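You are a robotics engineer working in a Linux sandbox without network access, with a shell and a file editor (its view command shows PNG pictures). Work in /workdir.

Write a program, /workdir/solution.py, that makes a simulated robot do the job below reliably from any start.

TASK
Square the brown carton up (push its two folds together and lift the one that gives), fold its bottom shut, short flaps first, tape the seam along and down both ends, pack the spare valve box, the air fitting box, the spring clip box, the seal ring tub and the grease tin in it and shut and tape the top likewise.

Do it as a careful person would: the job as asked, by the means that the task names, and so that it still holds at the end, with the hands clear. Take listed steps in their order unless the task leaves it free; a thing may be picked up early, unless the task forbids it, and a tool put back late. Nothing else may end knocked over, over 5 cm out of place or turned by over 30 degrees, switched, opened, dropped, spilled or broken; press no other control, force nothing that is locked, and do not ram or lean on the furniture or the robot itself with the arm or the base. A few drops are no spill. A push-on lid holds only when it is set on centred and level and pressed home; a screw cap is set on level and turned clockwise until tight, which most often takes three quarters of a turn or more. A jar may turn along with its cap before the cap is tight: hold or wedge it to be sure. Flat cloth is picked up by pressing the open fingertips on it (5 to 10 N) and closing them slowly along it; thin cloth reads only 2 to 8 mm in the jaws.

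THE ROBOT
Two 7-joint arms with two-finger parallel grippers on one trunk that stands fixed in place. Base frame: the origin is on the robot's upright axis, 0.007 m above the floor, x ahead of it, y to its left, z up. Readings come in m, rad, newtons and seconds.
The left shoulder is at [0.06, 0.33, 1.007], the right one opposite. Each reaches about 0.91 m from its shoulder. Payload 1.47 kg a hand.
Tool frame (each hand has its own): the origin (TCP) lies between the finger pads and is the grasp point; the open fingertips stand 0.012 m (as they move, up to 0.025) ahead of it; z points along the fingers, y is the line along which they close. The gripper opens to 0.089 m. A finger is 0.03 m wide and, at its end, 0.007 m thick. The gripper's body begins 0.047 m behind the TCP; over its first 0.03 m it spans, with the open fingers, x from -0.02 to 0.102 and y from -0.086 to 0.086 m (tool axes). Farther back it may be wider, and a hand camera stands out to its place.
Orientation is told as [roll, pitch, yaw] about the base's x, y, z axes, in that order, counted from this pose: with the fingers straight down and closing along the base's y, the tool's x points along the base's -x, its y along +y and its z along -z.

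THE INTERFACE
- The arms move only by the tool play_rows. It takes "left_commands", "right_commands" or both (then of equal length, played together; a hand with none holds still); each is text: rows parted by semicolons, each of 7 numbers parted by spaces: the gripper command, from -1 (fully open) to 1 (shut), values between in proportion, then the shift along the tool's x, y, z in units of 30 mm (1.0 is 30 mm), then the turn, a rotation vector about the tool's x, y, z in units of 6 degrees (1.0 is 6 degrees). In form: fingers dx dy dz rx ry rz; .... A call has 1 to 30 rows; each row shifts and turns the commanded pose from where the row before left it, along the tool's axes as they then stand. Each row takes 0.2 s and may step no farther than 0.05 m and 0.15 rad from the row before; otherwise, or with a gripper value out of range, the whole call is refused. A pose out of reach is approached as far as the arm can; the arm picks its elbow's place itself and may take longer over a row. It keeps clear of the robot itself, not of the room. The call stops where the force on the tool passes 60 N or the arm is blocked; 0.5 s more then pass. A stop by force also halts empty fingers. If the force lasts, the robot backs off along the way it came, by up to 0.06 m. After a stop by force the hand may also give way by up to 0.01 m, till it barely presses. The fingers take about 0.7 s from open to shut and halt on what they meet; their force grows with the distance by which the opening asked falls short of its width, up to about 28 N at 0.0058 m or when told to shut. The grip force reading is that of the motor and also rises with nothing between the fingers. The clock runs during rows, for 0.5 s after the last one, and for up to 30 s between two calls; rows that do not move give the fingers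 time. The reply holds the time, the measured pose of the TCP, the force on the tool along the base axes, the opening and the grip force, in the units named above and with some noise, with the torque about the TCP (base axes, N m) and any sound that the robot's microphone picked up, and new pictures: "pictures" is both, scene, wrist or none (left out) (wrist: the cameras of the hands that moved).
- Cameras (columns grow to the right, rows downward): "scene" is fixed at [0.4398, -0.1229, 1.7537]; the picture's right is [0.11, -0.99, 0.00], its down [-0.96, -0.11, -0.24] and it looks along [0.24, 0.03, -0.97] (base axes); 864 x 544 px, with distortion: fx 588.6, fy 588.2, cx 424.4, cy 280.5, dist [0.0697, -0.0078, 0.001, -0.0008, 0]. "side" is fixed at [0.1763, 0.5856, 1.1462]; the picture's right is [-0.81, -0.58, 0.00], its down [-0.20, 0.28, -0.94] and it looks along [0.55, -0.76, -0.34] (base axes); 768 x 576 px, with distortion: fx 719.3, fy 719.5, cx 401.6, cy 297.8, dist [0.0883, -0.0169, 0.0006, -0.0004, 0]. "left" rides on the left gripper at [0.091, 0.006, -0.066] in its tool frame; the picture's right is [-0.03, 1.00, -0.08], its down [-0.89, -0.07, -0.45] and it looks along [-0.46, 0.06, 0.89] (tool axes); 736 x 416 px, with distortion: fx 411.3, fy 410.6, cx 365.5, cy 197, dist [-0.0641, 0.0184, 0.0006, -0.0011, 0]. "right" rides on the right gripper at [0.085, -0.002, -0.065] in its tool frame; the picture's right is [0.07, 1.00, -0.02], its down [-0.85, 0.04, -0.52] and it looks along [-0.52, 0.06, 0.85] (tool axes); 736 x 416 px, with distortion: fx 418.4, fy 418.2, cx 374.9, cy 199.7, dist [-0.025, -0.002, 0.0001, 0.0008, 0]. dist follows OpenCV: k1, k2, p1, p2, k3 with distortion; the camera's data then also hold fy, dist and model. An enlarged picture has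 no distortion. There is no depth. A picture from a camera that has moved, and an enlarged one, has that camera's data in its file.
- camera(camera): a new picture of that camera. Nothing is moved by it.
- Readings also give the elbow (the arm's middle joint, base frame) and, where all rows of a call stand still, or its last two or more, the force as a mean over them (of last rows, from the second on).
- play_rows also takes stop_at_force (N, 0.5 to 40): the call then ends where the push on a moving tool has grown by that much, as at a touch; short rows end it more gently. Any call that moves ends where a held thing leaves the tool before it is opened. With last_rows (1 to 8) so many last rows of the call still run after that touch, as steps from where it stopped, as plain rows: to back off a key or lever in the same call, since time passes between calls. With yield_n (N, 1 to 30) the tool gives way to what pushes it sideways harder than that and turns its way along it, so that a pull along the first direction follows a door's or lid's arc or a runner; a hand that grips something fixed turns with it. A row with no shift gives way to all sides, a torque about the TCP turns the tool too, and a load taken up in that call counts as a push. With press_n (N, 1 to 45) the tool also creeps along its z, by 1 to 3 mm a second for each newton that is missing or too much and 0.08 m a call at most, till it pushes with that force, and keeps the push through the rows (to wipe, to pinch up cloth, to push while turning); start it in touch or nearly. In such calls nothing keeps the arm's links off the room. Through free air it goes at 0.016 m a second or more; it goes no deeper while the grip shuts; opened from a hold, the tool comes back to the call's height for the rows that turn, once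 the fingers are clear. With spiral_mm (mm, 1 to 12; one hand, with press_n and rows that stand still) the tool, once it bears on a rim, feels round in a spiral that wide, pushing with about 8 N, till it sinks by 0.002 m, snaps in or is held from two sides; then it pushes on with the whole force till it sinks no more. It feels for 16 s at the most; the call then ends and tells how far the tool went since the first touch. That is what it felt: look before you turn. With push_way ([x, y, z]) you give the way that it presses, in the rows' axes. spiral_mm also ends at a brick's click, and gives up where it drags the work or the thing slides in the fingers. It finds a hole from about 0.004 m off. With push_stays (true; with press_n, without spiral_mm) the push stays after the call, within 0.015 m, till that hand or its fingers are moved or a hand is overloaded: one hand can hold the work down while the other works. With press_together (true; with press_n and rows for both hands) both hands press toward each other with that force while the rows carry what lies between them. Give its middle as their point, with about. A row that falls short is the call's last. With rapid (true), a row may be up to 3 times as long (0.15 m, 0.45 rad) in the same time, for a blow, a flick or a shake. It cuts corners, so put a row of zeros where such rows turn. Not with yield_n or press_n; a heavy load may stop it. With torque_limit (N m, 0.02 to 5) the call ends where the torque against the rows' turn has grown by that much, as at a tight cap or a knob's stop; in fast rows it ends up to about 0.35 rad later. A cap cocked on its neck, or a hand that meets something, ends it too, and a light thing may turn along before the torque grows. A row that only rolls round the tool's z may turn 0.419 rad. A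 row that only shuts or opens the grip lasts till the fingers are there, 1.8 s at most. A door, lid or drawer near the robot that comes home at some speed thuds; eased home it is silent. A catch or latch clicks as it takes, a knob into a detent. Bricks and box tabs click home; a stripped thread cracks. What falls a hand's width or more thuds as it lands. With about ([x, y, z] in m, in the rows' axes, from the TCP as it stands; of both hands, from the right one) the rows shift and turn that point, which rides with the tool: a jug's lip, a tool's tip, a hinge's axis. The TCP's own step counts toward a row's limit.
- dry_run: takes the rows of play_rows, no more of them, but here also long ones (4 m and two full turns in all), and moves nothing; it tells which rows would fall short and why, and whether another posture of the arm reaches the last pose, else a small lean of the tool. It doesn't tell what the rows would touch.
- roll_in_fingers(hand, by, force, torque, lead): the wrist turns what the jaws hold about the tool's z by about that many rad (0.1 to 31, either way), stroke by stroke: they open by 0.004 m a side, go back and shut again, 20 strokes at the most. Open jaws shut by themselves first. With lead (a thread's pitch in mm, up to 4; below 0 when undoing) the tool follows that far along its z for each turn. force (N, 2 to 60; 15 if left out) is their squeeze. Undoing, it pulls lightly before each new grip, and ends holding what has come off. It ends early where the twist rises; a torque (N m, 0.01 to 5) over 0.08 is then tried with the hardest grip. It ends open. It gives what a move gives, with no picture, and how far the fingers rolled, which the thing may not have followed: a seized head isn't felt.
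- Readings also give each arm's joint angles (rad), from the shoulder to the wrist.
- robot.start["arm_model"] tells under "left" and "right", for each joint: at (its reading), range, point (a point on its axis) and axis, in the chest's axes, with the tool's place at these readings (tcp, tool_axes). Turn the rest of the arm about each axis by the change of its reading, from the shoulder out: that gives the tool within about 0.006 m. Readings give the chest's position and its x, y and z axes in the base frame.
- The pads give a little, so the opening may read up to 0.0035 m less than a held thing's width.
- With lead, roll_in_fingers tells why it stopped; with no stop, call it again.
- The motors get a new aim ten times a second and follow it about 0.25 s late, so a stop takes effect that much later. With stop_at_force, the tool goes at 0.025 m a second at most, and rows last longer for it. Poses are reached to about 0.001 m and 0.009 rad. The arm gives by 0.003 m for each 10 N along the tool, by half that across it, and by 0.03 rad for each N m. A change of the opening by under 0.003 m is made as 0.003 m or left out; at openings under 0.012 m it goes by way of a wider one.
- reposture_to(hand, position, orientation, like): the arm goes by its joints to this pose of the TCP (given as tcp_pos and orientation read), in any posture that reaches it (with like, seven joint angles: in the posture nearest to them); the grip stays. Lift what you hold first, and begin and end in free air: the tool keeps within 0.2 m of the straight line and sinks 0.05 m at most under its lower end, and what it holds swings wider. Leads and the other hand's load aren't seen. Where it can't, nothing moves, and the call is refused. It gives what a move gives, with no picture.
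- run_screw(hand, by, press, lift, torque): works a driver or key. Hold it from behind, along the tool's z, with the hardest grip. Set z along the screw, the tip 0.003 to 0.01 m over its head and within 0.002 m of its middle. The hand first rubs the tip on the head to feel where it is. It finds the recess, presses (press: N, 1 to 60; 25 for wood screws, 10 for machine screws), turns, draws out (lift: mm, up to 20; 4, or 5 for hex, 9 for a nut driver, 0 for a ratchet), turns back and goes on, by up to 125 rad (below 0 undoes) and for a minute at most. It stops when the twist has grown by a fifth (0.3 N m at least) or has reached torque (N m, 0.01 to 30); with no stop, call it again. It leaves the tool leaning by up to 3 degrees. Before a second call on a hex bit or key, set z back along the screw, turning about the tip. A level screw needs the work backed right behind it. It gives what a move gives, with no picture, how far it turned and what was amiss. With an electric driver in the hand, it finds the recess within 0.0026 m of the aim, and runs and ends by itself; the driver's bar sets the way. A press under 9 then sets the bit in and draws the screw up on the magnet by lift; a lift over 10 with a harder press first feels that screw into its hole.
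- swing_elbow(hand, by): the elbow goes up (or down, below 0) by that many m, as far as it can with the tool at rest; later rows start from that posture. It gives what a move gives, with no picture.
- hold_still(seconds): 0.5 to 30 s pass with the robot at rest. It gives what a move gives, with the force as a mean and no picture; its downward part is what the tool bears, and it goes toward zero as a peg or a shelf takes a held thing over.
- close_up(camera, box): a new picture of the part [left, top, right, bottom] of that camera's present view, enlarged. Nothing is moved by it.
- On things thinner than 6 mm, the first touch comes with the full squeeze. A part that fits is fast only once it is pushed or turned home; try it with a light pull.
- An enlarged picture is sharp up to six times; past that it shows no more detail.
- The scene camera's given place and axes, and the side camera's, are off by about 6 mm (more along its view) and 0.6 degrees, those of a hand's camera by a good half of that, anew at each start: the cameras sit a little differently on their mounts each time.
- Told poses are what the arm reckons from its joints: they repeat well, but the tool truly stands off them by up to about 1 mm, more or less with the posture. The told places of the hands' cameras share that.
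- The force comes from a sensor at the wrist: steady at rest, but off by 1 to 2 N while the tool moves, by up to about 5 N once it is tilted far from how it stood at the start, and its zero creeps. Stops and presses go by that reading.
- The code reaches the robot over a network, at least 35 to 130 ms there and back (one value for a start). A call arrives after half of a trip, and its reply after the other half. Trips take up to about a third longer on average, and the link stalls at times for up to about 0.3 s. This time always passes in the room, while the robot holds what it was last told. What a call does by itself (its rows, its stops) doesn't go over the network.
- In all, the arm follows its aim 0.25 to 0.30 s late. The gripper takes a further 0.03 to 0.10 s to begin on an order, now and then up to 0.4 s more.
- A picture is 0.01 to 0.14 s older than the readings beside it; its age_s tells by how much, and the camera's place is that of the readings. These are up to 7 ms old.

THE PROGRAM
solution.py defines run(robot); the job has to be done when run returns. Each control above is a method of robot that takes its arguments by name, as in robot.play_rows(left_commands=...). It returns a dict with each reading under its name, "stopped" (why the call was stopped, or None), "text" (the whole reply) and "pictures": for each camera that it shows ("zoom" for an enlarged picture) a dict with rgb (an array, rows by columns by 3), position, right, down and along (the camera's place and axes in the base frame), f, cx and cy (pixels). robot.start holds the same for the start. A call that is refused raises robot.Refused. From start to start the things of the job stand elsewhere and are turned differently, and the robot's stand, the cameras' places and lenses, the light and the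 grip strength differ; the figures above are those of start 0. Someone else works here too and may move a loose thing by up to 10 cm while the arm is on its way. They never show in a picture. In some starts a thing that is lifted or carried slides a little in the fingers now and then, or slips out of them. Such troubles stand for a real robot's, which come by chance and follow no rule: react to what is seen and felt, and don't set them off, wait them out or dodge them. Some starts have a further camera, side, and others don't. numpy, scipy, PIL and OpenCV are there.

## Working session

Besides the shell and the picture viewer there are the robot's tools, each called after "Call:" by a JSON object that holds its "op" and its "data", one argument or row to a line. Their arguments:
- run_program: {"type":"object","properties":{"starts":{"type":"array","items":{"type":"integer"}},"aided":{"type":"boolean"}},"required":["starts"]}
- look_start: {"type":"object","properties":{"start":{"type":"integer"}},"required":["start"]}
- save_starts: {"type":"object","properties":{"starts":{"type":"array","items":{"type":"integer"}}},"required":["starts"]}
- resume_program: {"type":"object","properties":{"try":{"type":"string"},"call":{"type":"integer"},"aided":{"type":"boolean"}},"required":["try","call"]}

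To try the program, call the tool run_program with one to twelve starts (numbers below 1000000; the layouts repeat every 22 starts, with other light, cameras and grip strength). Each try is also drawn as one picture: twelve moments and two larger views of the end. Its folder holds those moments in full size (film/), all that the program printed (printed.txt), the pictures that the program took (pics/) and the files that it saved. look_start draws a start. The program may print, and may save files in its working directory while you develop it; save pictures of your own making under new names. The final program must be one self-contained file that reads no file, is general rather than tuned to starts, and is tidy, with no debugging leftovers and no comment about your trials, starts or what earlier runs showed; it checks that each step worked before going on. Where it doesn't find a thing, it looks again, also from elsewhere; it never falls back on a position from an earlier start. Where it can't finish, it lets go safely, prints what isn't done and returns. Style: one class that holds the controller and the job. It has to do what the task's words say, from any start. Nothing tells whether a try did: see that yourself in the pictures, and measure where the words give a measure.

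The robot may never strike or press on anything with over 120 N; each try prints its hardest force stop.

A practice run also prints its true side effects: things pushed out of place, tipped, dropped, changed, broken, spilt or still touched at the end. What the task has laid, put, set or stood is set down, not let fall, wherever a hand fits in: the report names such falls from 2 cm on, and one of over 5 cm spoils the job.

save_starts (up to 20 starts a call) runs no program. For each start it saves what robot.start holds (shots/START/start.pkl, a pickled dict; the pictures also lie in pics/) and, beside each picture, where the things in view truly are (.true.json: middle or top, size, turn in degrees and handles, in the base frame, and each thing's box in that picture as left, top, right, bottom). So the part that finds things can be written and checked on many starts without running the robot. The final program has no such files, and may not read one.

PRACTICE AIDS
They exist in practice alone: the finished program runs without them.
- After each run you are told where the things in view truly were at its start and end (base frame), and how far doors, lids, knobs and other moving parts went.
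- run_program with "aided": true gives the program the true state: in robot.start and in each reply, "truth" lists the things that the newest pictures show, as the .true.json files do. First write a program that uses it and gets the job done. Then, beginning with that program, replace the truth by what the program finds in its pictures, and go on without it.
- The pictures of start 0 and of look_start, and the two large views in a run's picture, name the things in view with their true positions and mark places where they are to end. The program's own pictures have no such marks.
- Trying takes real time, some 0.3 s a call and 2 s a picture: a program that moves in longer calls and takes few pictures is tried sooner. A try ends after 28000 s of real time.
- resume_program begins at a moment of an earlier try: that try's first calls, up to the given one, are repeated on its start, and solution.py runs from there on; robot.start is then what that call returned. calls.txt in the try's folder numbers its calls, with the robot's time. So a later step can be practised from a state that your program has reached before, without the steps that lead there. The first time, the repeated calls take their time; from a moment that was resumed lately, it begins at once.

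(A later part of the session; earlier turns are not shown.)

```bash
cd /workdir && cat src/b_ctl.py src/e_run.py && cat dev/build.py
```

```text
class CartonPacker:
    """The controller and the job. A step that cannot be done raises RuntimeError."""

    def __init__(self, robot):
        self.robot = robot
        self.now = robot.start
        self.arms = {hand: self.read_arm(hand) for hand in HANDS}
        self.aim = {hand: self.pose(hand) for hand in HANDS}
        self.opening = {hand: self.now[hand + "_opening"] for hand in HANDS}
        self.holding = {hand: False for hand in HANDS}
        self.sounds = []
        self.whites = {}  # the table's colour in each camera
        self.mounts = {hand: np.zeros(6) for hand in HANDS}  # the shift and turn by which each camera is off
        self.table = 0.76  # its height: a guess for the first look, then felt
        self.edges = []  # its front and left edge, each as an inward normal and a distance
        self.spot = np.array([0.63, -0.15, self.table])  # where on it the carton is worked on
        self.foot, self.heading, self.middle = None, ACROSS, ON_SIDE  # how the carton rests
        self.seam_held = False  # whether the left hand keeps the flaps down
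        self.items = {}  # those that are on the table
        self.packed = []
        self.gun = None  # the tape gun's pose on the table
        self.gun_home = None
        self.gun_in_hand = grip_on_gun()
        self.gun_as_gripped = None  # the slip that the camera tells while there is none
        self.gun_weight = None  # the force that the wrist reads while the gun touches nothing

    # ------------------------------------------------------------------------------------------------ kinematics

    def read_arm(self, hand):
        start = self.robot.start
        model = start["arm_model"][hand]
        axes, origin = np.array(start["chest axes"]), np.array(start["chest position"])
        return dict(at=np.array(model["at"]), range=np.array(model["range"]).T,
                    points=np.array(model["point"]) @ axes + origin,
                    axes=np.array([unit(axis) for axis in np.array(model["axis"]) @ axes]),
                    tcp=np.array(model["tcp"]) @ axes + origin,
                    rotation=Rotation.from_matrix((np.array(model["tool_axes"]) @ axes).T).as_matrix())

    def forward(self, hand, joints):
        """The tool's pose at these joint angles, and the Jacobian."""
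        arm = self.arms[hand]
        turns = Rotation.from_rotvec(arm["axes"] * (joints - arm["at"])[:, None]).as_matrix()
        rotation, shift = np.eye(3), np.zeros(3)
        points, axes = np.empty((7, 3)), np.empty((7, 3))
        for i in range(7):
            points[i], axes[i] = rotation @ arm["points"][i] + shift, rotation @ arm["axes"][i]
            rotation = rotation @ turns[i]
            shift = points[i] - rotation @ arm["points"][i]
        tcp = rotation @ arm["tcp"] + shift
        return (tcp, rotation @ arm["rotation"]), np.vstack([np.cross(axes, tcp - points).T, 0.3 * axes.T])

    def inverse(self, hand, pose, like=None):
        """Joint angles for a pose, near a posture; by default the one with the elbow up."""
        if like is None:
            side = 1 if hand == "left" else -1
            bearing = self.bearing(hand, pose[0])
            roll = wrap(heading_of(pose[1][:, 0]) - bearing)
            like = [-side * np.radians(bearing), 0.4, 0, 1.5, 0, 1.0, side * np.radians(roll)]
        joints = np.array(like, float)
        low, high = self.arms[hand]["range"]
        for _ in range(200):
            (tcp, rotation), jacobian = self.forward(hand, joints)
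            error = np.append(pose[0] - tcp, 0.3 * Rotation.from_matrix(pose[1] @ rotation.T).as_rotvec())
            size = np.linalg.norm(error)
            if size < 3e-4:
                return joints
            step = jacobian.T @ np.linalg.solve(jacobian @ jacobian.T + (1e-5 + 0.02 * size) * np.eye(6), error)
            joints = np.clip(joints + step * min(1, 0.4 / np.abs(step).max()), low + 0.02, high - 0.02)
        raise RuntimeError(f"the {hand} arm does not reach {np.round(pose[0], 3)}")

    def bearing(self, hand, point):
        return heading_of(point - self.arms[hand]["points"][0])

    def within_reach(self, hand, pose):
        """Whether the wrist is near enough to the shoulder in this pose."""
        along = pose[1][:, 2]
        wrist = pose[0] - 0.247 * along - self.arms[hand]["points"][0]
        return np.linalg.norm(wrist - 0.076 * unit(wrist - along * (wrist @ along))) < 0.632

    # ---------------------------------------------------------------------------------------------------- motion

    def call(self, control, **arguments):
        """Uses one of the robot's controls, takes in its reply, and checks that nothing held is lost."""
        reply = getattr(self.robot, control)(**arguments)
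        if "left_tcp_pos" in reply:
            self.now = reply
        if reply.get("stopped") or "out of reach" in reply["text"]:
            self.aim = {hand: self.pose(hand) for hand in HANDS}
        for line in reply["text"].splitlines():
            if line.startswith("heard:"):
                self.sounds += [sound.strip() for sound in line[6:].split(",")]
        for hand in HANDS:
            if self.holding[hand] and not self.has_hold(hand):
                self.holding[hand] = False
                self.aim[hand] = self.pose(hand)
                raise RuntimeError(f"what the {hand} hand held has slipped out")
        return reply

    def pose(self, hand):
        rotation = Rotation.from_euler("xyz", self.now[hand + "_orientation"]).as_matrix() @ DOWN
        return np.array(self.now[hand + "_tcp_pos"]), rotation

    def force(self, hand):
        return np.array(self.now[hand + "_wrist_force"])

    def has_hold(self, hand):
        return self.now[hand + "_opening"] > 0.004 and self.now[hand + "_finger_force"] > 1.5

    def move(self, speed=0.2, spin=40, **ways):
        """Takes the hands named (left=, right=) through a pose or a list of poses, in step.

        With stop_at_force, it returns whether a touch ended the move.
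        """
        options = {key: ways.pop(key) for key in list(ways) if key not in HANDS}
        ways = {hand: [way] if isinstance(way, tuple) else way for hand, way in ways.items()}
        steps, last = [], {hand: self.aim[hand] for hand in ways}
        for poses in zip(*ways.values()):
            goal = dict(zip(ways, poses))
            shifts = {hand: goal[hand][0] - last[hand][0] for hand in ways}
            turns = {hand: Rotation.from_matrix(last[hand][1].T @ goal[hand][1]).as_rotvec() for hand in ways}
            seconds = max(max(np.linalg.norm(shifts[hand]) / speed, np.degrees(np.linalg.norm(turns[hand])) / spin)
                          for hand in ways)
            for part in np.linspace(0, 1, int(seconds / 0.2) + 2)[1:]:
                steps.append({hand: (last[hand][0] + part * shifts[hand],
                                     last[hand][1] @ Rotation.from_rotvec(part * turns[hand]).as_matrix())
                              for hand in ways})
            last = goal
        for first in range(0, len(steps), 30):
            chunk = steps[first:first + 30]
            commands = {hand + "_commands": ";".join(self.row(hand, step[hand]) for step in chunk) for hand in ways}
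            reply = self.call("play_rows", **commands, **options)
            if "out of reach" in reply["text"]:
                raise RuntimeError("a pose was out of reach")
            if not reply["stopped"]:
                continue
            if "left the tool" not in reply["stopped"]:
                if "stop_at_force" in options:
                    return True
                raise RuntimeError("a move was stopped: " + reply["stopped"])
            done = np.argmin([sum(np.linalg.norm(step[hand][0] - self.aim[hand][0])
                                  + 0.1 * np.linalg.norm(step[hand][1] - self.aim[hand][1]) for hand in ways)
                              for step in chunk])
            rest = {hand: [step[hand] for step in steps[first + done:]] for hand in ways}
            return self.move(speed, spin, **rest, **options)
        return False

    def row(self, hand, pose):
        """The row that takes a hand on from its aim to a pose, which becomes its aim."""
        position, rotation = self.aim[hand]
        self.aim[hand] = pose
        numbers = [np.clip(1 - 2 * self.opening[hand] / OPEN, -1, 1), *(rotation.T @ (pose[0] - position) / 0.03),
                   *(Rotation.from_matrix(rotation.T @ pose[1]).as_rotvec(degrees=True) / 6)]
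        return " ".join(f"{number:.5f}" for number in numbers)

    def move_pairs(self, pairs, **options):
        return self.move(left=[pair[0] for pair in pairs], right=[pair[1] for pair in pairs], **options)

    def shift(self, hand, *steps, **options):
        """Moves a hand by one vector after another."""
        return self.move(**{hand: [shifted(self.aim[hand], by) for by in np.cumsum(steps, axis=0)]}, **options)

    def fingers(self, hand, opening):
        self.opening[hand] = opening
        self.move(**{hand: self.aim[hand]})

    def travel(self, hand, pose, like=None):
        """Takes an arm through free air to a pose, in a chosen posture."""
        if all(np.allclose(new, old, atol=0.01) for new, old in zip(pose, self.aim[hand])):
            return
        goal = self.inverse(hand, pose, like)
        for parts in (1, 3, 8):
            start = np.array(self.now[hand + "_joint angles"])
            try:
                for part in range(1, parts + 1):
                    joints = start + (goal - start) * part / parts
                    self.reposture(hand, pose if part == parts else self.forward(hand, joints)[0], joints)
                return
            except self.robot.Refused:
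                continue
        raise RuntimeError(f"the {hand} arm found no way to {np.round(pose[0], 3)}")

    def reposture(self, hand, pose, joints):
        for _ in range(3):
            reply = self.call("reposture_to", hand=hand, position=pose[0].tolist(), like=joints.tolist(),
                              orientation=Rotation.from_matrix(pose[1] @ DOWN).as_euler("xyz").tolist())
            self.aim[hand] = self.pose(hand)
            if not reply["stopped"]:
                return
            if "left the tool" not in reply["stopped"]:
                break
        raise RuntimeError("a move was stopped: " + reply["stopped"])

    def rest(self, hand):
        self.travel(hand, resting(hand))

    def hooking(self, hand, top, to_edge, way):
        """The pose from which to drag a thing by a vector: behind its edge or, if that is too far off, on its top."""
        aside = abs(sin(self.bearing(hand, top) - heading_of(way)))
        behind = top - (to_edge + 0.009 + 0.016 * aside) * unit(way)
        poses = [touching(point, Z, tool(self.bearing(hand, point), pitch))
                 for point in (behind - 0.007 * Z, top - 0.01 * Z) for pitch in (20, 35, 45, 52, 58)]
        return next((pose for pose in poses if self.within_reach(hand, pose)), poses[-1])

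    def drag(self, hand, pose, way, opening=0.02, press=20):
        """Lowers the fingers to a pose and slides a thing by a vector; if they land on it, they press on it."""
        self.travel(hand, shifted(pose, 0.09 * Z))
        self.opening[hand] = opening
        self.move(**{hand: shifted(pose, 0.06 * Z)}, speed=0.05)
        if self.move(**{hand: pose}, stop_at_force=3):
            if self.pose(hand)[0][2] - pose[0][2] > 0.028:
                raise RuntimeError("something is in the fingers' way")
            self.shift(hand, -press / STIFFNESS * Z, speed=0.04)
        self.shift(hand, way + 0.009 * unit(way), speed=0.07)
        self.shift(hand, 0.1 * Z)


def run(robot):
    CartonPacker(robot).do_job()
"""build.py final | build.py dev [last] [extra.py]"""
import sys,glob
src=''.join(open(f).read() for f in sorted(glob.glob('/workdir/src/[a-d]_*.py')))
a=sys.argv[1:]; extra=''
if a[-1].endswith('.py'): extra=open(a.pop()).read()
if a[0]=='final': out=''.join(l for l in src.splitlines(True) if 'self.dbg' not in l)+open('/workdir/src/e_run.py').read()
else: out=src+open('/workdir/dev/shim.py').read()+'LAST=%d\n'%(int(a[1]) if len(a)>1 else 99)
out+=extra
open('/workdir/solution.py','w').write(out); compile(out,'s','exec')
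```

```bash
cd /workdir && cat src/c_see.py
```

```text
    # --------------------------------------------------------------------------------- finding things in pictures

    def find_edges(self, pictures):
        """Finds the table's front and left edge: straight lines at its height, across which all pictures show a step."""
        def steps(heading, distances, stretch):
            points = distances[:, None, None] * level(heading) + stretch[:, None] * level(heading + 90) + self.table * Z
            total, count = 0, 1
            for picture in pictures:
                pixels = [project(picture, points + by * level(heading)) for by in (0.004, -0.004)]
                inner, outer = (np.log(sample(picture, side) + 0.02) for side in pixels)
                plain = (in_view(picture, pixels[1]) & (np.ptp([inner, outer], axis=3).max(axis=0) < 0.3))[..., None]
                total, count = total + plain * np.clip(inner - outer, -0.3, 0.3), count + plain
            return np.percentile(np.linalg.norm(cv2.blur(total / count, (7, 3)), axis=2), 35, axis=1)

        twists, distances = np.arange(-12, 12.1, 1), np.arange(0.42, 0.6, 0.002)
        scores = np.array([steps(twist, distances, np.arange(-0.06, 0.3, 0.004) - 0.5 * sin(twist)) for twist in twists])
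        row, column = np.unravel_index(scores.argmax(), scores.shape)
        twist, front = twists[row], distances[column]
        self.dbg0 = scores
        distances = level(twist - 90) @ [0.6, 0.22, 0] - np.arange(0, 0.4, 0.002)
        scores = steps(twist - 90, distances, front + np.arange(0.02, 0.36, 0.004))
        self.dbg = scores
        self.edges = [(level(twist), front), (level(twist - 90), distances[np.argmax(scores > 0.4 * scores.max())] - 0.004)]

    def find_item(self, picture, name):
        """An item as a picture shows it on the table, or None."""
        kind, found = ITEMS[name], []
        length, width, height = kind["size"]
        for outline in patches(picture, *kind["colour"]) if kind["colour"] else self.white_lids(picture, height):
            (x, y), sides, heading = spread_of(picture, outline, self.table + height / 2)
            if not (0.7 * length < sides[0] < 2.2 * length and self.inside_table(np.array([x, y, 0])) > -0.01):
                continue
            for size in [kind["size"]] + [(length, height, width)] * (not kind["round"]):
                def item(x, y, heading, scale):
                    return dict(foot=np.array([x, y, self.table]), heading=heading, round=kind["round"],
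                                size=np.multiply(size, (scale, scale, 1 if kind["round"] else scale)))

                def shape(*numbers):
                    corners = corners_of(item(*numbers))
                    return corners if kind["colour"] else corners[len(corners) // 2:]

                guesses = [(x, y, heading + twist, 1) for twist in ([0] if kind["round"] else (0, 45, 90, 135))]
                numbers, share = fit_shape([(picture, outline)], shape, guesses, (0.03, 0.03, 60, 0.04))
                if share > (0.7 if kind["colour"] else 0.5) and abs(numbers[3] - 1) < 0.18:
                    found.append(dict(item(*numbers), share=share - 0.2 * (size[1] < size[2])))
        return max(found, key=lambda item: item["share"], default=None)

    def white_lids(self, picture, height):
        """The outline of the disc at a height that looks most like a white lid with lettering, if there is one."""
        grid = np.moveaxis(np.mgrid[0.44:1:0.002, -0.5:0.55:0.002, 0:1][..., 0], 0, -1) + (self.table + height) * Z
        pixels = project(picture, grid)
        colours = sample(picture, pixels)
        brightness = np.log(colours.min(axis=2) + 0.02)
        white = in_view(picture, pixels) & ~coloured(colours, (0, 360), 0.3) & ~coloured(colours, (-25, 70), 0.16)
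        allowed = (cv2.blur(white * 1.0, (17, 17)) > 0.9) & (cv2.blur(brightness, (17, 17)) > -0.5)

        def around(radius):
            shifts = [np.column_stack([np.eye(2), way[1::-1] * radius / 0.002]) for way in RING[::2]]
            return np.array([cv2.warpAffine(brightness, shift, brightness.shape[::-1]) for shift in shifts])

        radii, rim = np.arange(0.023, 0.028, 0.001), around(0.021)
        steps = np.array([np.clip(around(r - 0.002) - around(r + 0.002), -0.1, 0.1).mean(axis=0) for r in radii])
        lettering = np.clip(np.median(rim, axis=0) - cv2.blur(brightness, (13, 13)), -0.15, 0.15)
        scores = (steps + 0.25 * lettering - 0.2 * rim.std(axis=0)) * (allowed & (self.inside_table(grid) > 0))
        size, row, column = np.unravel_index(scores.argmax(), scores.shape)
        self.dbg = scores.max()
        if scores.max() < 0.082:
            return []
        return [sharpened(picture, project(picture, grid[row, column] + radii[size] * RING), np.min)]

    def fit_carton(self, pictures, shape, guesses, spread):
        """Fits a shape of the carton to what is brown in the pictures; it is sought about the largest patch too."""
        sights = [(picture, patches(picture, *BROWN)) for picture in pictures]
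        if not sights[0][1]:
            return None
        numbers, share = fit_shape([(picture, np.vstack(outlines)[::2]) for picture, outlines in sights if outlines],
                                   shape, guesses(sights[0][1][0].mean(axis=0)), spread)
        self.dbg = share, shape(*numbers)
        if share < 0.5:
            return None
        self.foot, self.heading = np.array([*numbers[:2], self.table]), numbers[2]
        return numbers[3]

    def find_sleeve(self, *pictures):
        """Finds the carton while it lies on a long wall; returns the angle by which it is open, or None."""
        def shape(x, y, heading, angle):
            angle = min(angle, 130)
            rise = 2 * HALF_WIDTH * np.array([-cos(angle), 0, sin(angle)]) + BOARD * Z
            foot = np.array([(along * (HALF_LENGTH + BOARD * sin(angle) - 0.001), across * ON_FLAPS, BOARD)
                             for along in (1, -1) for across in (1, -1)])
            return [x, y, self.table] + np.vstack([foot, foot + rise]) @ turn(Z, heading).T

        def guesses(pixel):
            return [(*(on_level(pictures[0], pixel, self.table + 2 * HALF_WIDTH * sin(angle))[0]
                       + HALF_WIDTH * cos(angle) * level(heading))[:2], heading, angle)
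                    for heading in (65, 90, 115) for angle in (2, 35, 85)]

        return self.fit_carton(pictures, shape, guesses, (0.05, 0.05, 30, 30))

    def find_carton(self, picture, shut):
        """Finds the carton while it stands; returns by how much it is out of square, or None."""
        height = self.middle + (HALF_HEIGHT + BOARD / 2 if shut else ON_FLAPS - 0.002)

        def shape(x, y, heading, shear, splay):
            foot = np.array([along * (HALF_LENGTH + BOARD) * X + across * (HALF_WIDTH + BOARD) * level(90 + shear)
                             for along in (1, -1) for across in (1, -1)])
            return [x, y, self.table] + np.vstack([foot, foot * (1 + splay) + height * Z]) @ turn(Z, heading).T

        def guesses(pixel):
            x, y, _ = on_level(picture, pixel, self.table + height)[0]
            return [(*self.foot[:2], self.heading, 0, 0)] + [(x, y, self.heading + twist, 0, 0) for twist in (-40, 0, 40)]

        return self.fit_carton([picture], shape, guesses, (0.05, 0.05, 30, 0.5 if shut else 10, 0.02))

    def find_gun(self, picture):
        """The pose of the tape gun on the table, by its red hub and its red handle, or None."""
        middle, hubs, handles = self.table + GUN_HALF_WIDTH, [], []

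        def hub(x, y):
            return [x, y, middle + GUN_HUB[2]] + HUB_RADIUS * RING

        def handle(x, y, heading):
            return corners_of(dict(foot=[x, y, middle - HANDLE_SIZE[2] / 2], heading=heading, size=HANDLE_SIZE, round=False))

        for outline in patches(picture, *RED):
            place, (length, width), heading = spread_of(picture, outline, middle + 0.02)
            if 0.04 < length < 0.16 and width < 0.6 * length:
                handles.append(fit_shape([(picture, outline)], handle, [(*place, heading)], (0.05, 0.05, 30)))
            if 0.05 < length < 0.09:
                guesses = [place + by * level(heading + 90)[:2] for by in (0, 0.02, -0.02)]
                hubs.append(fit_shape([(picture, outline)], hub, guesses, (0.05, 0.05)))
        self.dbg = hubs, handles
        for (centre, share), ((x, y, heading), _) in itertools.product(sorted(hubs, key=lambda fit: -fit[1]), handles):
            # While the gun lies upside down, its side plate hides most of the hub.
            for twist, (flip, least_share) in itertools.product((0, 180), ((0, 0.4), (180, 0.22))):
                axes = turn(Z, heading + twist) @ turn(X, flip)
                origin = np.append(centre - (axes @ GUN_HUB)[:2], middle)
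                if share > least_share and np.all(np.abs(([x, y, middle] - origin) @ axes - GUN_HANDLE) < (0.07, 0.015, 1)):
                    return origin, axes
        return None

    def find_gun_in_hand(self, picture):
        """How far the gun seems to have slid and sagged in the fingers, by its hub, or None."""
        position, rotation = self.pose("right")

        def hub(*slip):
            place, axes = grip_on_gun(*slip)
            return position + (GUN_HUB + HUB_RADIUS * RING - place) @ axes @ rotation.T

        fits = [fit_shape([(picture, outline)], hub, [(0, 0, 0, 4)], (0.005, 0.002, 0.0003, 5))
                for outline in patches(picture, *RED)[:2]]
        slip, share = max(fits, key=lambda fit: fit[1], default=(None, 0))
        return slip if share > 0.2 else None

    def shows_tape(self, picture, places):
        """Whether a picture shows a band unlike the card to both sides at all these places, each along and down."""
        top, fine = self.middle + HALF_HEIGHT + BOARD / 2, np.arange(-0.004, 0.005, 0.001)
        contrasts = []
        for along, down in places:
            points = np.array([[self.at(along, across + by, top - down) for by in fine] for across in (-0.036, -0.012, 0.012, 0.036)])
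            bands = np.log(sample(picture, project(picture, points)).mean(axis=1) + 0.02)
            contrasts.append(np.linalg.norm([-0.5, 0.5, 0.5, -0.5] @ bands))
        self.dbg = contrasts
        return min(contrasts) > 0.065

    # --------------------------------------------------------------------------------------------------- looking

    def picture(self, camera, open_hand=True):
        """A picture with its camera's place corrected, and with a copy that is balanced to show the table white."""
        if camera in HANDS and open_hand and self.opening[camera] < OPEN:
            self.fingers(camera, OPEN)
        picture = self.call("camera", camera=camera)["pictures"][camera]
        if camera not in self.whites:
            pixels = project(picture, np.array([(x, y, self.table) for x in np.arange(0.55, 0.85, 0.01)
                                                for y in np.arange(-0.65, 0.3, 0.01)]))
            columns, rows = pixels[in_view(picture, pixels)].astype(int).T
            colours = picture["rgb"][rows, columns]
            paleness = colours.min(axis=1)
            self.whites[camera] = np.median(colours[paleness >= 0.85 * np.percentile(paleness, 85)], axis=0)
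        balanced = cv2.GaussianBlur((picture["rgb"] / self.whites[camera]).astype(np.float32), (0, 0), 0.8)
        return remounted(dict(picture, balanced=balanced), self.mounts.get(camera, np.zeros(6)))

    def pictures_from(self, hand, *poses):
        """Pictures from one pose after another, for as long as they are asked for; the scene camera's comes last."""
        for pose in poses:
            self.travel(hand, pose)
            yield self.picture(hand)
        self.rest(hand)
        yield self.picture("scene")

    def calibrate(self, hand):
        """Finds how far a hand's camera is off its given place, by views from several sides, which it returns."""
        point = np.array([0.64, 0.12 if hand == "left" else -0.42, self.table])
        views = ((45, 25, 0.5), (60, 0, 0.42), (0, -20, 0.36), (0, 0, 0.3), (0, 28, 0.34), (-60, 0, 0.42), (-45, 25, 0.5))
        poses = [viewing(point, *view) for view in views] + [resting(hand)]
        pictures = list(itertools.islice(self.pictures_from(hand, *poses), len(poses)))
        self.mounts[hand] = mount_error(pictures)
        return [remounted(picture, self.mounts[hand]) for picture in pictures]

    def look_for_items(self):
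        """Finds the items that are not yet packed."""
        missing = [name for name in ITEMS if name not in self.packed]
        views = ((0.78, 0.1, 0, 18), (0.58, 0.12, 0, 0), (0.7, 0.02, -50, 10), (0.68, 0.25, 50, 0))
        poses = [viewing(np.array([x, y, self.table]), heading, slant, 0.5) for x, y, heading, slant in views]
        for picture in self.pictures_from("left", resting("left"), *poses):
            found = {name: item for name in missing if (item := self.find_item(picture, name))}
            self.items.update(found)
            missing = [name for name in missing if name not in found]
            if not missing:
                return
        raise RuntimeError("not found: " + ", ".join(missing))

    def look_closely(self, hand, name, pose):
        """Measures an item from just short of a pose, and stays there; returns False if it has been moved."""
        near, before = shifted(pose, 0.03 * Z - 0.075 * pose[1][:, 2]), self.items[name]["foot"]
        self.travel(hand, near)
        item = self.find_item(self.picture(hand), name)
        if item and np.linalg.norm(item["foot"] - before) < 0.015:
            self.items[name] = item
            return True
        self.rest(hand)
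        self.look_for_items()
        if np.linalg.norm(self.items[name]["foot"] - before) > 0.005:
            return False
        self.travel(hand, near)
        return True

    def overlook_carton(self):
        """Pictures of the work spot from above, the first from straight above."""
        yield from self.pictures_from("right", (self.spot + [-0.05, -0.04, 0.52], tool(0, 33)),
                                      viewing(self.spot + 0.1 * Z, 50, 20, 0.5), resting("right"))
        raise RuntimeError("the carton was not found as it should be")

    def look_at_sleeve(self):
        """Finds the lying carton and returns how far it is open, which shows best from the left."""
        self.rest("left")
        for picture in self.overlook_carton():
            angle = self.find_sleeve(picture, self.picture("left"))
            if angle is not None:
                return angle

    def look_at_carton(self, shut):
        self.rest("left")
        for picture in self.overlook_carton():
            if self.find_carton(picture, shut) is not None:
                return picture

    def look_at_seam(self):
        """Finds the shut carton past the left hand, which holds it."""
        top = self.at(-0.02, 0, self.middle + HALF_HEIGHT)
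        pictures = self.pictures_from("right", viewing(top, 55, 28, 0.4), viewing(top, 35, 32, 0.44))
        if all(self.find_carton(picture, shut=True) is None for picture in pictures):
            raise RuntimeError("the carton was not found shut")

    def look_for_gun(self):
        views = ((0.8, -0.58, 0, 20), (0.68, -0.65, -40, 5), (0.75, -0.3, 35, 22))
        poses = [viewing(np.array([x, y, self.table]), heading, slant, 0.5) for x, y, heading, slant in views]
        for picture in self.pictures_from("right", resting("right"), *poses):
            self.gun = self.find_gun(picture)
            if self.gun:
                return
        raise RuntimeError("the tape gun was not found")

    def look_closely_at_gun(self):
        """Measures the gun from above its handle; returns whether it is still where it was."""
        self.travel("right", shifted(self.holding_gun(self.gun), 0.1 * Z))
        before, self.gun = self.gun, self.find_gun(self.picture("right"))
        return self.gun and np.linalg.norm(self.gun[0] - before[0]) < 0.025

    def tape_is_laid(self):
        """Whether tape is seen all along the seam and down both ends."""
        if not self.shows_tape(self.look_at_carton(shut=True), [(along, 0) for along in np.linspace(-0.11, 0.11, 12)]):
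            return False
        for hand, end, across, heading in (("left", 1, 0.11, -65), ("right", -1, -0.15, 62)):
            self.travel(hand, placed(self.at(0.265 * end + 0.015, across, self.middle + 0.25), tool(heading, 68), LENS))
            picture = self.picture(hand)
            self.rest(hand)
            if not self.shows_tape(picture, [(end * (HALF_LENGTH + BOARD), down) for down in (0.016, 0.032, 0.052)]):
                return False
        return True
```

```bash
cd /workdir && sed -n 1,400p src/d_job.py
```

```text
    # ------------------------------------------------------------------------------------------ clearing the table

    def get_bearings(self):
        """Finds the table and what is on it, and picks the spot to work on."""
        for hand in HANDS:
            self.rest(hand)
        self.calibrate("right")
        pictures = self.calibrate("left")
        self.find_edges(pictures)
        self.look_at_sleeve()
        self.rest("right")
        self.look_for_items()
        self.feel_table()
        self.find_edges(pictures)
        self.look_for_gun()
        self.gun_home = self.gun
        normal, distance = self.edges[0]
        x = max(0.615, (distance + 0.07 * normal[1]) / normal[0] + 0.133)
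        y = min(-0.05, 0.33 - np.sqrt(max(0.7 ** 2 - (x - 0.06) ** 2, 0)))
        self.spot = np.array([x, y, self.table])

    def feel_table(self):
        """Finds the table's height by touching it where it is bare."""
        things = [*self.items.values(), self.flat_carton()]
        free = max((point for point in self.table_points(0.05) if self.within_reach("left", (point, tool(0, 8)))),
                   key=lambda point: min(distance_to(thing, point)[0] for thing in things))
        self.travel("left", touching(free + 0.12 * Z, Z, tool(self.bearing("left", free), 15)))
        self.opening["left"] = 0
        self.shift("left", -0.09 * Z, speed=0.08)
        if not self.shift("left", -0.07 * Z, stop_at_force=3):
            raise RuntimeError("the table was not felt")
        position, rotation = self.pose("left")
        self.table = (position + rotation @ [-0.0135, 0, TIP[2] - 0.002])[2] - 0.0025
        self.shift("left", 0.1 * Z)

    def table_points(self, margin):
        """A grid over the left part of the table."""
        points = np.array([(x, y, self.table) for x in np.arange(0.46, 0.9, 0.015) for y in np.arange(-0.1, 0.5, 0.015)])
        return points[self.inside_table(points) > margin]

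    def inside_table(self, points):
        return np.min([points @ normal - distance for normal, distance in self.edges], axis=0)

    def flat_carton(self):
        return dict(foot=self.at(-HALF_WIDTH, 0, 0), heading=self.heading, size=(0.42, 0.275, 0.013), round=False)

    def standing_carton(self):
        return dict(foot=self.spot, heading=ASKEW, size=(0.26, 0.19, 0.2), round=False)

    def others(self, name):
        return [item for other, item in self.items.items() if other != name]

    def grip_pose(self, item, heading, pitch, lead=0):
        point = item["foot"] + lead * level(heading) + (item["size"][2] - 0.008) * Z
        return placed(point, tool(heading, pitch), np.array([0, 0, 0.012]))

    def room_for_hand(self, pose, item, obstacles):
        points = hand_points(pose, item["size"][1] + 0.016)
        return min([distance_to(thing, points).min() for thing in obstacles], default=1)

    def plan_grip(self, item, obstacles, pitches, lead=0, least_room=0.002):
        """The heading and pitch from which the left hand takes an item best, or None."""
        bearing = self.bearing("left", item["foot"])
        headings = bearing + np.arange(-90, 91, 15) if item["round"] else item["heading"] + np.array([0, 180])
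        choices = []
        for heading, pitch in itertools.product(headings, pitches):
            pose = self.grip_pose(item, heading, pitch, lead)
            aside = abs(wrap(heading - bearing))
            if aside < 125 and self.within_reach("left", pose) and self.within_reach("left", shifted(pose, 0.1 * Z)):
                room = self.room_for_hand(pose, item, obstacles)
                if room > least_room:
                    choices.append((min(room, 0.015) - 3e-5 * (aside + abs(pitch)), heading, pitch))
        return max(choices)[1:] if choices else None

    def out_of_the_way(self, item, margin=0):
        """Whether an item is clear of the room that the carton and the hands at its ends take up."""
        x, y, _ = (outline_of(item) - self.spot).T
        return np.all(y > np.interp(x, [0.08, 0.2], [0.18, 0.14]) + margin)

    def ready_to_pack(self, name, items):
        """Whether an item is out of the carton's way and can be gripped as its slot asks."""
        item, kind = items[name], ITEMS[name]
        obstacles = [self.standing_carton()] + [items[other] for other in items if other != name]
        return self.out_of_the_way(item) and bool(self.plan_grip(item, obstacles, [kind["pitch"]], kind["lead"]))

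    def plan_parking(self, name, pitch, obstacles, choosy):
        """A place out of the way for an item, or None; if choosy, one where it is ready to pack and hinders no other."""
        ready = [name] + [other for other in self.items if other != name and self.ready_to_pack(other, self.items)]
        points = self.table_points(0.035)
        points = points[(points[:, 1] > self.spot[1] + 0.18) & (distance_to(self.items[name], points) > 0)
                        & (np.min([distance_to(thing, points) for thing in obstacles], axis=0) > 0.03)]
        ranges = np.linalg.norm((points - self.arms["left"]["points"][0])[:, :2], axis=1)
        cost = np.abs(ranges - 0.66 - 0.004 * ITEMS[name]["pitch"]) + 0.3 * np.abs(points[:, 1] - 0.28)
        for room, aside in itertools.product((0.012, 0.004), (0, 30, -30, 60, -60, 90)):
            for point in points[np.argsort(cost)]:
                item = dict(self.items[name], foot=point, heading=self.bearing("left", point) + aside)
                outline, pose = outline_of(item), self.grip_pose(item, item["heading"], pitch)
                if not (self.within_reach("left", shifted(pose, 0.1 * Z + 0.008 * X))
                        and self.inside_table(outline).min() > 0.008 + room and self.out_of_the_way(item, 0.008)
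                        and min(distance_to(thing, outline).min() for thing in obstacles) > 0.01 + room
                        and self.room_for_hand(pose, item, obstacles) > room):
                    continue
                grown = dict(item, size=np.add(item["size"], (room, room, 0)), foot=point + 0.008 * X)
                if not choosy or all(self.ready_to_pack(other, {**self.items, name: grown}) for other in ready):
                    return item
        return None

    def plan_pull(self, item, obstacles):
        """The nearest place to which an item can be slid and where it can then be gripped, or None."""
        points, outline = self.table_points(0.07), outline_of(item)
        points = points[np.argsort(np.linalg.norm(points - item["foot"], axis=1))][4:]
        for gap, point in itertools.product((0.012, 0), points):
            path = np.vstack([outline + part * (point - item["foot"]) for part in np.linspace(0.1, 1, 10)])
            beyond = dict(item, foot=point + 0.025 * level(self.bearing("left", point)))
            if (all(distance_to(thing, path).min() > gap for thing in obstacles)
                    and self.plan_grip(dict(item, foot=point), obstacles, (10, 25), least_room=0.01)
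                    and self.plan_grip(beyond, [], (10, 25))):
                return point
        return None

    def make_room(self):
        """Puts aside the items that are in the carton's way or too far off to be gripped."""
        for _ in range(12):
            self.look_for_items()
            waiting = [name for name, item in self.items.items()
                       if not (self.out_of_the_way(item) and self.plan_grip(item, [], PITCHES))]
            if not waiting:
                return
            self.rearrange(waiting, self.flat_carton())
        raise RuntimeError("the items could not be put aside")

    def rearrange(self, names, carton):
        """Parks one of these items. If none can be gripped, it slides one clear, or else clears a lane for that."""
        names = sorted(names, key=lambda name: self.items[name]["foot"][0])
        if any(self.put_aside(name, [carton]) for name in names):
            return
        for name in names:
            point = self.plan_pull(self.items[name], self.others(name) + [carton])
            if point is not None:
                self.pull(name, point)
                return
        for name in names:
            foot, point = self.items[name]["foot"], self.plan_pull(self.items[name], [carton])
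            if point is None:
                continue
            lane = dict(foot=(foot + point) / 2, heading=heading_of(point - foot), round=False,
                        size=(np.linalg.norm(point - foot) + 0.14, 0.14, 0.005))
            gaps = {other: distance_to(lane, outline_of(self.items[other])).min() for other in self.items if other != name}
            if any(self.put_aside(other, [carton, lane]) for other in sorted(gaps, key=gaps.get)):
                return
        raise RuntimeError("these cannot be reached or put aside: " + ", ".join(names))

    def put_aside(self, name, avoid):
        """Moves an item to a parking place; returns whether there is a way to do that."""
        obstacles = self.others(name) + avoid
        for choosy, room, pitch in itertools.product((True, False), (0.01, 0.002), PITCHES):
            grip = self.plan_grip(self.items[name], obstacles, [pitch], least_room=room)
            parked = grip and self.plan_parking(name, pitch, obstacles, choosy)
            if parked:
                if self.pick(name, *grip):
                    self.park(name, parked, pitch)
                return True
        return False

    def pull(self, name, point):
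        """Slides an item to a point, with the nearer hand."""
        foot = self.items[name]["foot"]
        hand = "left" if foot[1] > 0 else "right"
        if self.look_closely(hand, name, self.grip_pose(self.items[name], self.bearing(hand, foot), 45, -0.03)):
            item = self.items[name]
            way = point - item["foot"]
            behind = np.arange(0, 0.07, 0.002)
            to_edge = behind[distance_to(item, item["foot"] - np.outer(behind, unit(way))) < 0.003].max()
            self.drag(hand, self.hooking(hand, item["foot"] + item["size"][2] * Z, to_edge, way), way, press=6)
            self.rest(hand)
            self.look_for_items()

    def pick(self, name, heading, pitch, lead=0):
        """Lifts an item with the left hand, unless it is no longer where it was; returns whether it did."""
        if not self.look_closely("left", name, self.grip_pose(self.items[name], heading, pitch)):
            return False
        item = self.items[name]
        if not item["round"]:
            heading += wrap(2 * (item["heading"] - heading)) / 2
        pose = self.grip_pose(item, heading, pitch, lead)
        self.opening["left"] = max(item["size"][1:]) + 0.016
        self.move(left=[shifted(pose, 0.055 * Z), shifted(pose, 0.032 * Z)], speed=0.12)
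        if self.move(left=pose, stop_at_force=5):
            raise RuntimeError(f"the fingers do not get round the {name}")
        self.grip(item)
        self.move(left=shifted(pose, 0.07 * Z), speed=0.12)
        return True

    def grip(self, item):
        """Closes the left fingers on an item; on a box no harder than it takes, since its card would crush.

        A box may lie on either of its long faces, so its larger width is tried first.
        """
        widths = [item["size"][1]] if item["round"] else sorted(item["size"][1:], reverse=True)
        for width, squeeze in itertools.product(widths, [0.01] if item["round"] else (0.0026, 0.0038, 0.005, 0.0062)):
            self.fingers("left", width - squeeze)
            if self.now["left_finger_force"] > 5.5:
                self.holding["left"] = True
                item["size"][1:] = self.now["left_opening"] + 0.001, item["size"][1:].sum() - width
                return
            self.fingers("left", width + 0.004)
        raise RuntimeError("an item was not felt between the fingers")

    def set_down(self, item, pose):
        """Lowers the held item to a pose, or until it stands, and lets go."""
        self.move(left=shifted(pose, -0.008 * Z), stop_at_force=3)
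        self.holding["left"] = False
        self.fingers("left", item["size"][1] + 0.007)

    def park(self, name, parked, pitch):
        parked["size"] = self.items[name]["size"]
        pose = self.grip_pose(parked, parked["heading"], pitch)
        self.move(left=[self.halfway(shifted(pose, 0.07 * Z)), shifted(pose, 0.07 * Z), shifted(pose, 0.03 * Z)])
        self.set_down(parked, pose)
        self.shift("left", 0.1 * Z)
        self.items[name] = parked

    def halfway(self, pose):
        """A pose halfway to another, by which the left hand turns the way that its wrist allows."""
        position, rotation = self.aim["left"]
        bearing = self.bearing("left", position)
        here, there = (wrap(heading_of(axes[:, 0]) - bearing) for axes in (rotation, pose[1]))
        return (position + pose[0]) / 2, turn(Z, (there - here) / 2) @ rotation

    # --------------------------------------------------------------------------------------------- squaring it up

    def at(self, along, across, height):
        """A point by the carton: along its length toward the left, across it away from the robot, over the table."""
        return self.foot + along * level(self.heading) + across * level(self.heading - 90) + height * Z

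    def square_up(self):
        for _ in range(9):
            angle = self.look_at_sleeve()
            if angle > 81:
                return
            if angle > 14:
                self.set_creases()
            else:
                self.open_sleeve()
        raise RuntimeError("the carton does not stay square")

    def at_folds(self, angle, force, across=(0, 0)):
        """The poses in which the hands push on the sleeve's two folds with a force, while it is open by an angle."""
        edge, give, climb = np.array([-0.015, 0, 0.0215]), force / STIFFNESS, np.interp(angle, [55, 90], [0, 0.06])
        left = self.at(HALF_LENGTH + 0.002 - give - climb * cos(angle), across[0], 0.001 + climb * sin(angle))
        right = self.at(give - HALF_LENGTH - 0.003 - 2 * HALF_WIDTH * cos(angle), across[1],
                        2 * HALF_WIDTH * sin(angle) - 0.005 - angle / 15000)
        return (placed(left, tool(self.heading, -np.clip(angle - 60, 0, 35)), edge),
                placed(right, tool(self.heading - 180), edge))

    def room_by_gun(self, pose, opening):
        """How far the right hand keeps from the gun in a pose."""
        origin, axes = self.gun
        points = np.vstack([hand_points(pose, opening), hand_points(pose, 0.4 * opening)])
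        return min(distance_to(dict(foot=origin + axes @ [x, y, 0], heading=heading_of(axes[:, 0]),
                                    size=(length, width, 0.04), round=length == width), points).min()
                   for x, y, length, width in GUN_PARTS)

    def plan_clasp(self):
        """How far off its middle each hand reaches its fold of the flat carton and keeps clear of the gun, or None."""
        choices = []
        for across in itertools.product((0, -0.04, 0.04, -0.07, 0.07, -0.1, 0.1), repeat=2):
            poses = self.at_folds(2, -16, across)
            room = self.room_by_gun(poses[1], 0.055)
            if np.ptp(across) < 0.15 and room > 0.003 and all(map(self.within_reach, HANDS, poses)):
                choices.append((min(room, 0.009) - 0.001 * (np.abs(across).sum() + 2 * np.ptp(across)), across))
        return max(choices)[1] if choices else None

    def nudge_sleeve(self):
        """Slides the flat carton away from the gun: by its right fold if the shut fingers fit in, else by its face."""
        fold = -HALF_LENGTH - 2 * HALF_WIDTH
        places = [(fold - 0.015, across) for across in sorted(np.linspace(-0.12, 0.12, 13), key=abs)]
        choices = [*itertools.product((0.012, 0.003), places), (0, (fold + 0.12, 0))]
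        for (room, place), pitch in itertools.product(choices, (0, 15, 30, 45)):
            pose = touching(self.at(*place, 0.002), Z, tool(self.heading - 90, pitch))
            if self.within_reach("right", shifted(pose, 0.09 * Z)) and self.room_by_gun(pose, 0) > room:
                self.drag("right", pose, 0.045 * level(self.heading), opening=0)
                return
        raise RuntimeError("the flat carton cannot be reached")

    def open_sleeve(self):
        """Slides the flat carton to the spot; if it has the folds by their middle, it pushes them and lifts the right one."""
        self.look_for_gun()
        across = self.plan_clasp()
        if across is None:
            self.nudge_sleeve()
            return
        beside = self.at_folds(2, -16, across)
        for hand, pose in zip(HANDS[::-1], beside[::-1]):
            self.travel(hand, shifted(pose, 0.09 * Z - 0.02 * X))
            self.opening[hand] = 0.055
        self.move_pairs([[shifted(pose, height * Z) for pose in beside] for height in (0.08, 0.065)], speed=0.1)
        if not self.move_pairs([[shifted(pose, 0.002 * Z) for pose in beside]], stop_at_force=4):
            self.move_pairs([self.at_folds(2, force, across) for force in (-8, 7)], speed=0.025)
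            self.foot, self.heading = self.spot, ACROSS
            self.move_pairs([self.at_folds(2, 7, across)], speed=0.06, spin=10)
            if any(across):
                self.move_pairs([self.at_folds(2, -10, across)], speed=0.05)
            else:
                self.move_pairs([self.at_folds(2, 24)], speed=0.025)
                arc = [(5, 24), (10, 18), (20, 10), (30, 6), (45, 4), (60, 3), (75, 2), (90, 1), (100, 1)]
                self.move_pairs([self.at_folds(*step) for step in arc], speed=0.045)
                self.move_pairs([self.at_folds(angle, -4) for angle in (85, 70, 55, 40)] + [self.at_folds(25, -25)], speed=0.1)
        self.move(**{hand: shifted(self.aim[hand], 0.15 * Z + side * 0.03 * level(self.heading) - 0.02 * X)
                     for hand, side in zip(HANDS, (1, -1))})

    def set_creases(self):
        """Pins the half open carton by a flap and folds it well past square, so that it springs back to square."""
        away, edge = level(self.heading - 90), np.array([-0.015, 0, 0.0215])
        pin = placed(self.at(-0.02, -0.121, 0), tool(self.heading - 180, 0, 55))
        self.travel("left", shifted(pin, 0.11 * Z - 0.09 * away), POSTURE_PIN)
        self.opening.update(left=0, right=0.055)
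        self.move(left=[shifted(pin, 0.018 * Z - 0.03 * away), shifted(pin, 0.018 * Z)], speed=0.1)
        self.move(left=shifted(pin, -0.003 * Z), speed=0.03)

        def on_fold(angle, gap=0.003):
            point = self.at(-HALF_LENGTH - gap - 2 * HALF_WIDTH * cos(angle), 0, 2 * HALF_WIDTH * sin(angle) - 0.012)
            return placed(point, tool(self.heading - 180, -20), edge)

        def on_wall(angle, gap=BOARD):
            point = self.at(-HALF_LENGTH - 0.158 * cos(angle) - gap * sin(angle), 0,
                            BOARD + 0.158 * sin(angle) - gap * cos(angle))
            return placed(point, tool(self.heading - 180, -np.clip(110 - angle, 0, 20)), edge)

        self.travel("right", shifted(on_fold(16, 0.02), 0.15 * Z))
        self.move(right=on_fold(16, 0.02))
        self.move(right=[on_fold(angle) for angle in (20, 35, 50, 70, 85)]
                  + [on_wall(angle) for angle in (95, 105, 120, 135)], speed=0.07)
        self.call("hold_still", seconds=14)
        self.move(right=[on_wall(angle, 0.008) for angle in (120, 100, 80, 65)], speed=0.08)
        self.shift("right", 0.12 * Z)
        self.shift("left", 0.022 * Z, -0.06 * away, 0.2 * Z + 0.15 * Y)

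    # ------------------------------------------------------------------------------------------ turning it about

    def clasp(self, point, heading, pitch, inward, gap):
        """The poses of both hands with their fingertips a gap away from the carton's end walls."""
        return [touching(point + side * (HALF_LENGTH + BOARD + gap) * level(heading), side * level(heading),
                         tool(heading - 90, pitch) @ turn(X, -side * inward)) for side in (1, -1)]

    def tip_over(self, *rests):
        """Tips the carton away from the robot between both hands, a quarter turn for each rest that is given."""
        def hands(foot, heading, height, tipped, gap):
            offset = turn(level(heading), tipped) @ (0.03 * Z - 0.03 * level(heading - 90))
            return self.clasp(foot + height * Z + offset, heading, 75 - tipped, 65, gap)

        for hand, pose in zip(HANDS, hands(self.foot, self.heading, 0.21, 0, 0.06)):
            self.travel(hand, pose, POSTURE_TIP[hand])
            self.opening[hand] = 0
        for middle in rests:
            here = (self.foot, self.heading)
            self.move_pairs([hands(*here, 0.19, 0, 0.05), hands(*here, self.middle, 0, 0.04)], speed=0.1)
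            before = self.force("left") - self.force("right")
            self.move_pairs([hands(*here, self.middle, 0, -0.007)], speed=0.05)
            if (self.force("left") - self.force("right") - before) @ level(self.heading) < 5:
                raise RuntimeError("the carton was not felt between the hands")
            self.move_pairs([hands(self.foot + part * (self.spot - self.foot),
                                   self.heading + part * (ACROSS - self.heading), 0.19, 90 * part, -0.007)
                             for part in np.linspace(0, 1, 7)] + [hands(self.spot, ACROSS, middle + 0.012, 90, -0.007)],
                            speed=0.15, spin=35)
            self.foot, self.heading, self.middle = self.spot, ACROSS, middle
            self.move_pairs([hands(self.spot, ACROSS, middle - 0.002, 90, -0.007)], speed=0.03)
            self.move_pairs([hands(self.spot, ACROSS, middle, 90, 0.03)], speed=0.06)
            self.move_pairs([hands(self.spot, ACROSS, 0.21, tipped, 0.06) for tipped in (90, 45, 0)])
        self.move_pairs([hands(self.spot, ACROSS, 0.3, 0, 0.08)])

    def turn_askew(self):
        """Turns the open carton on the spot, by its near long flap."""
        def pinch(part):
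            heading = self.heading + part * (ASKEW - self.heading)
            point = self.foot + part * (self.spot - self.foot) - (HALF_WIDTH + BOARD / 2) * level(heading - 90)
            return point + (self.middle + HALF_HEIGHT + 0.07) * Z, tool(heading - 180)

        for _ in range(4):
            self.look_at_carton(shut=False)
            if np.linalg.norm(self.foot - self.spot) < 0.02 and abs(self.heading - ASKEW) < 5:
                return
            self.travel("right", shifted(pinch(0), 0.09 * Z))
            self.fingers("right", 0.06)
            self.move(right=pinch(0), speed=0.1)
            self.fingers("right", 0)
            lag = 0.045 * level(ASKEW) * (self.middle == ON_FLAPS)  # with no bottom yet, its far wall trails
            self.move(right=[shifted(pinch(part), part * lag) for part in np.linspace(0, 1, 7)] + [pinch(1)],
                      speed=0.05, spin=30)
            self.fingers("right", 0.04)
            self.shift("right", 0.09 * Z)
            self.foot, self.heading = self.spot, ASKEW
        raise RuntimeError("the carton could not be turned")

    def turn_across(self):
        """Turns the shut carton back on the spot, between both hands."""
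        def hands(part, gap, lift=0):
            heading = self.heading + part * (ACROSS - self.heading)
            point = self.foot + part * (self.spot - self.foot) - 0.02 * level(heading - 90)
```

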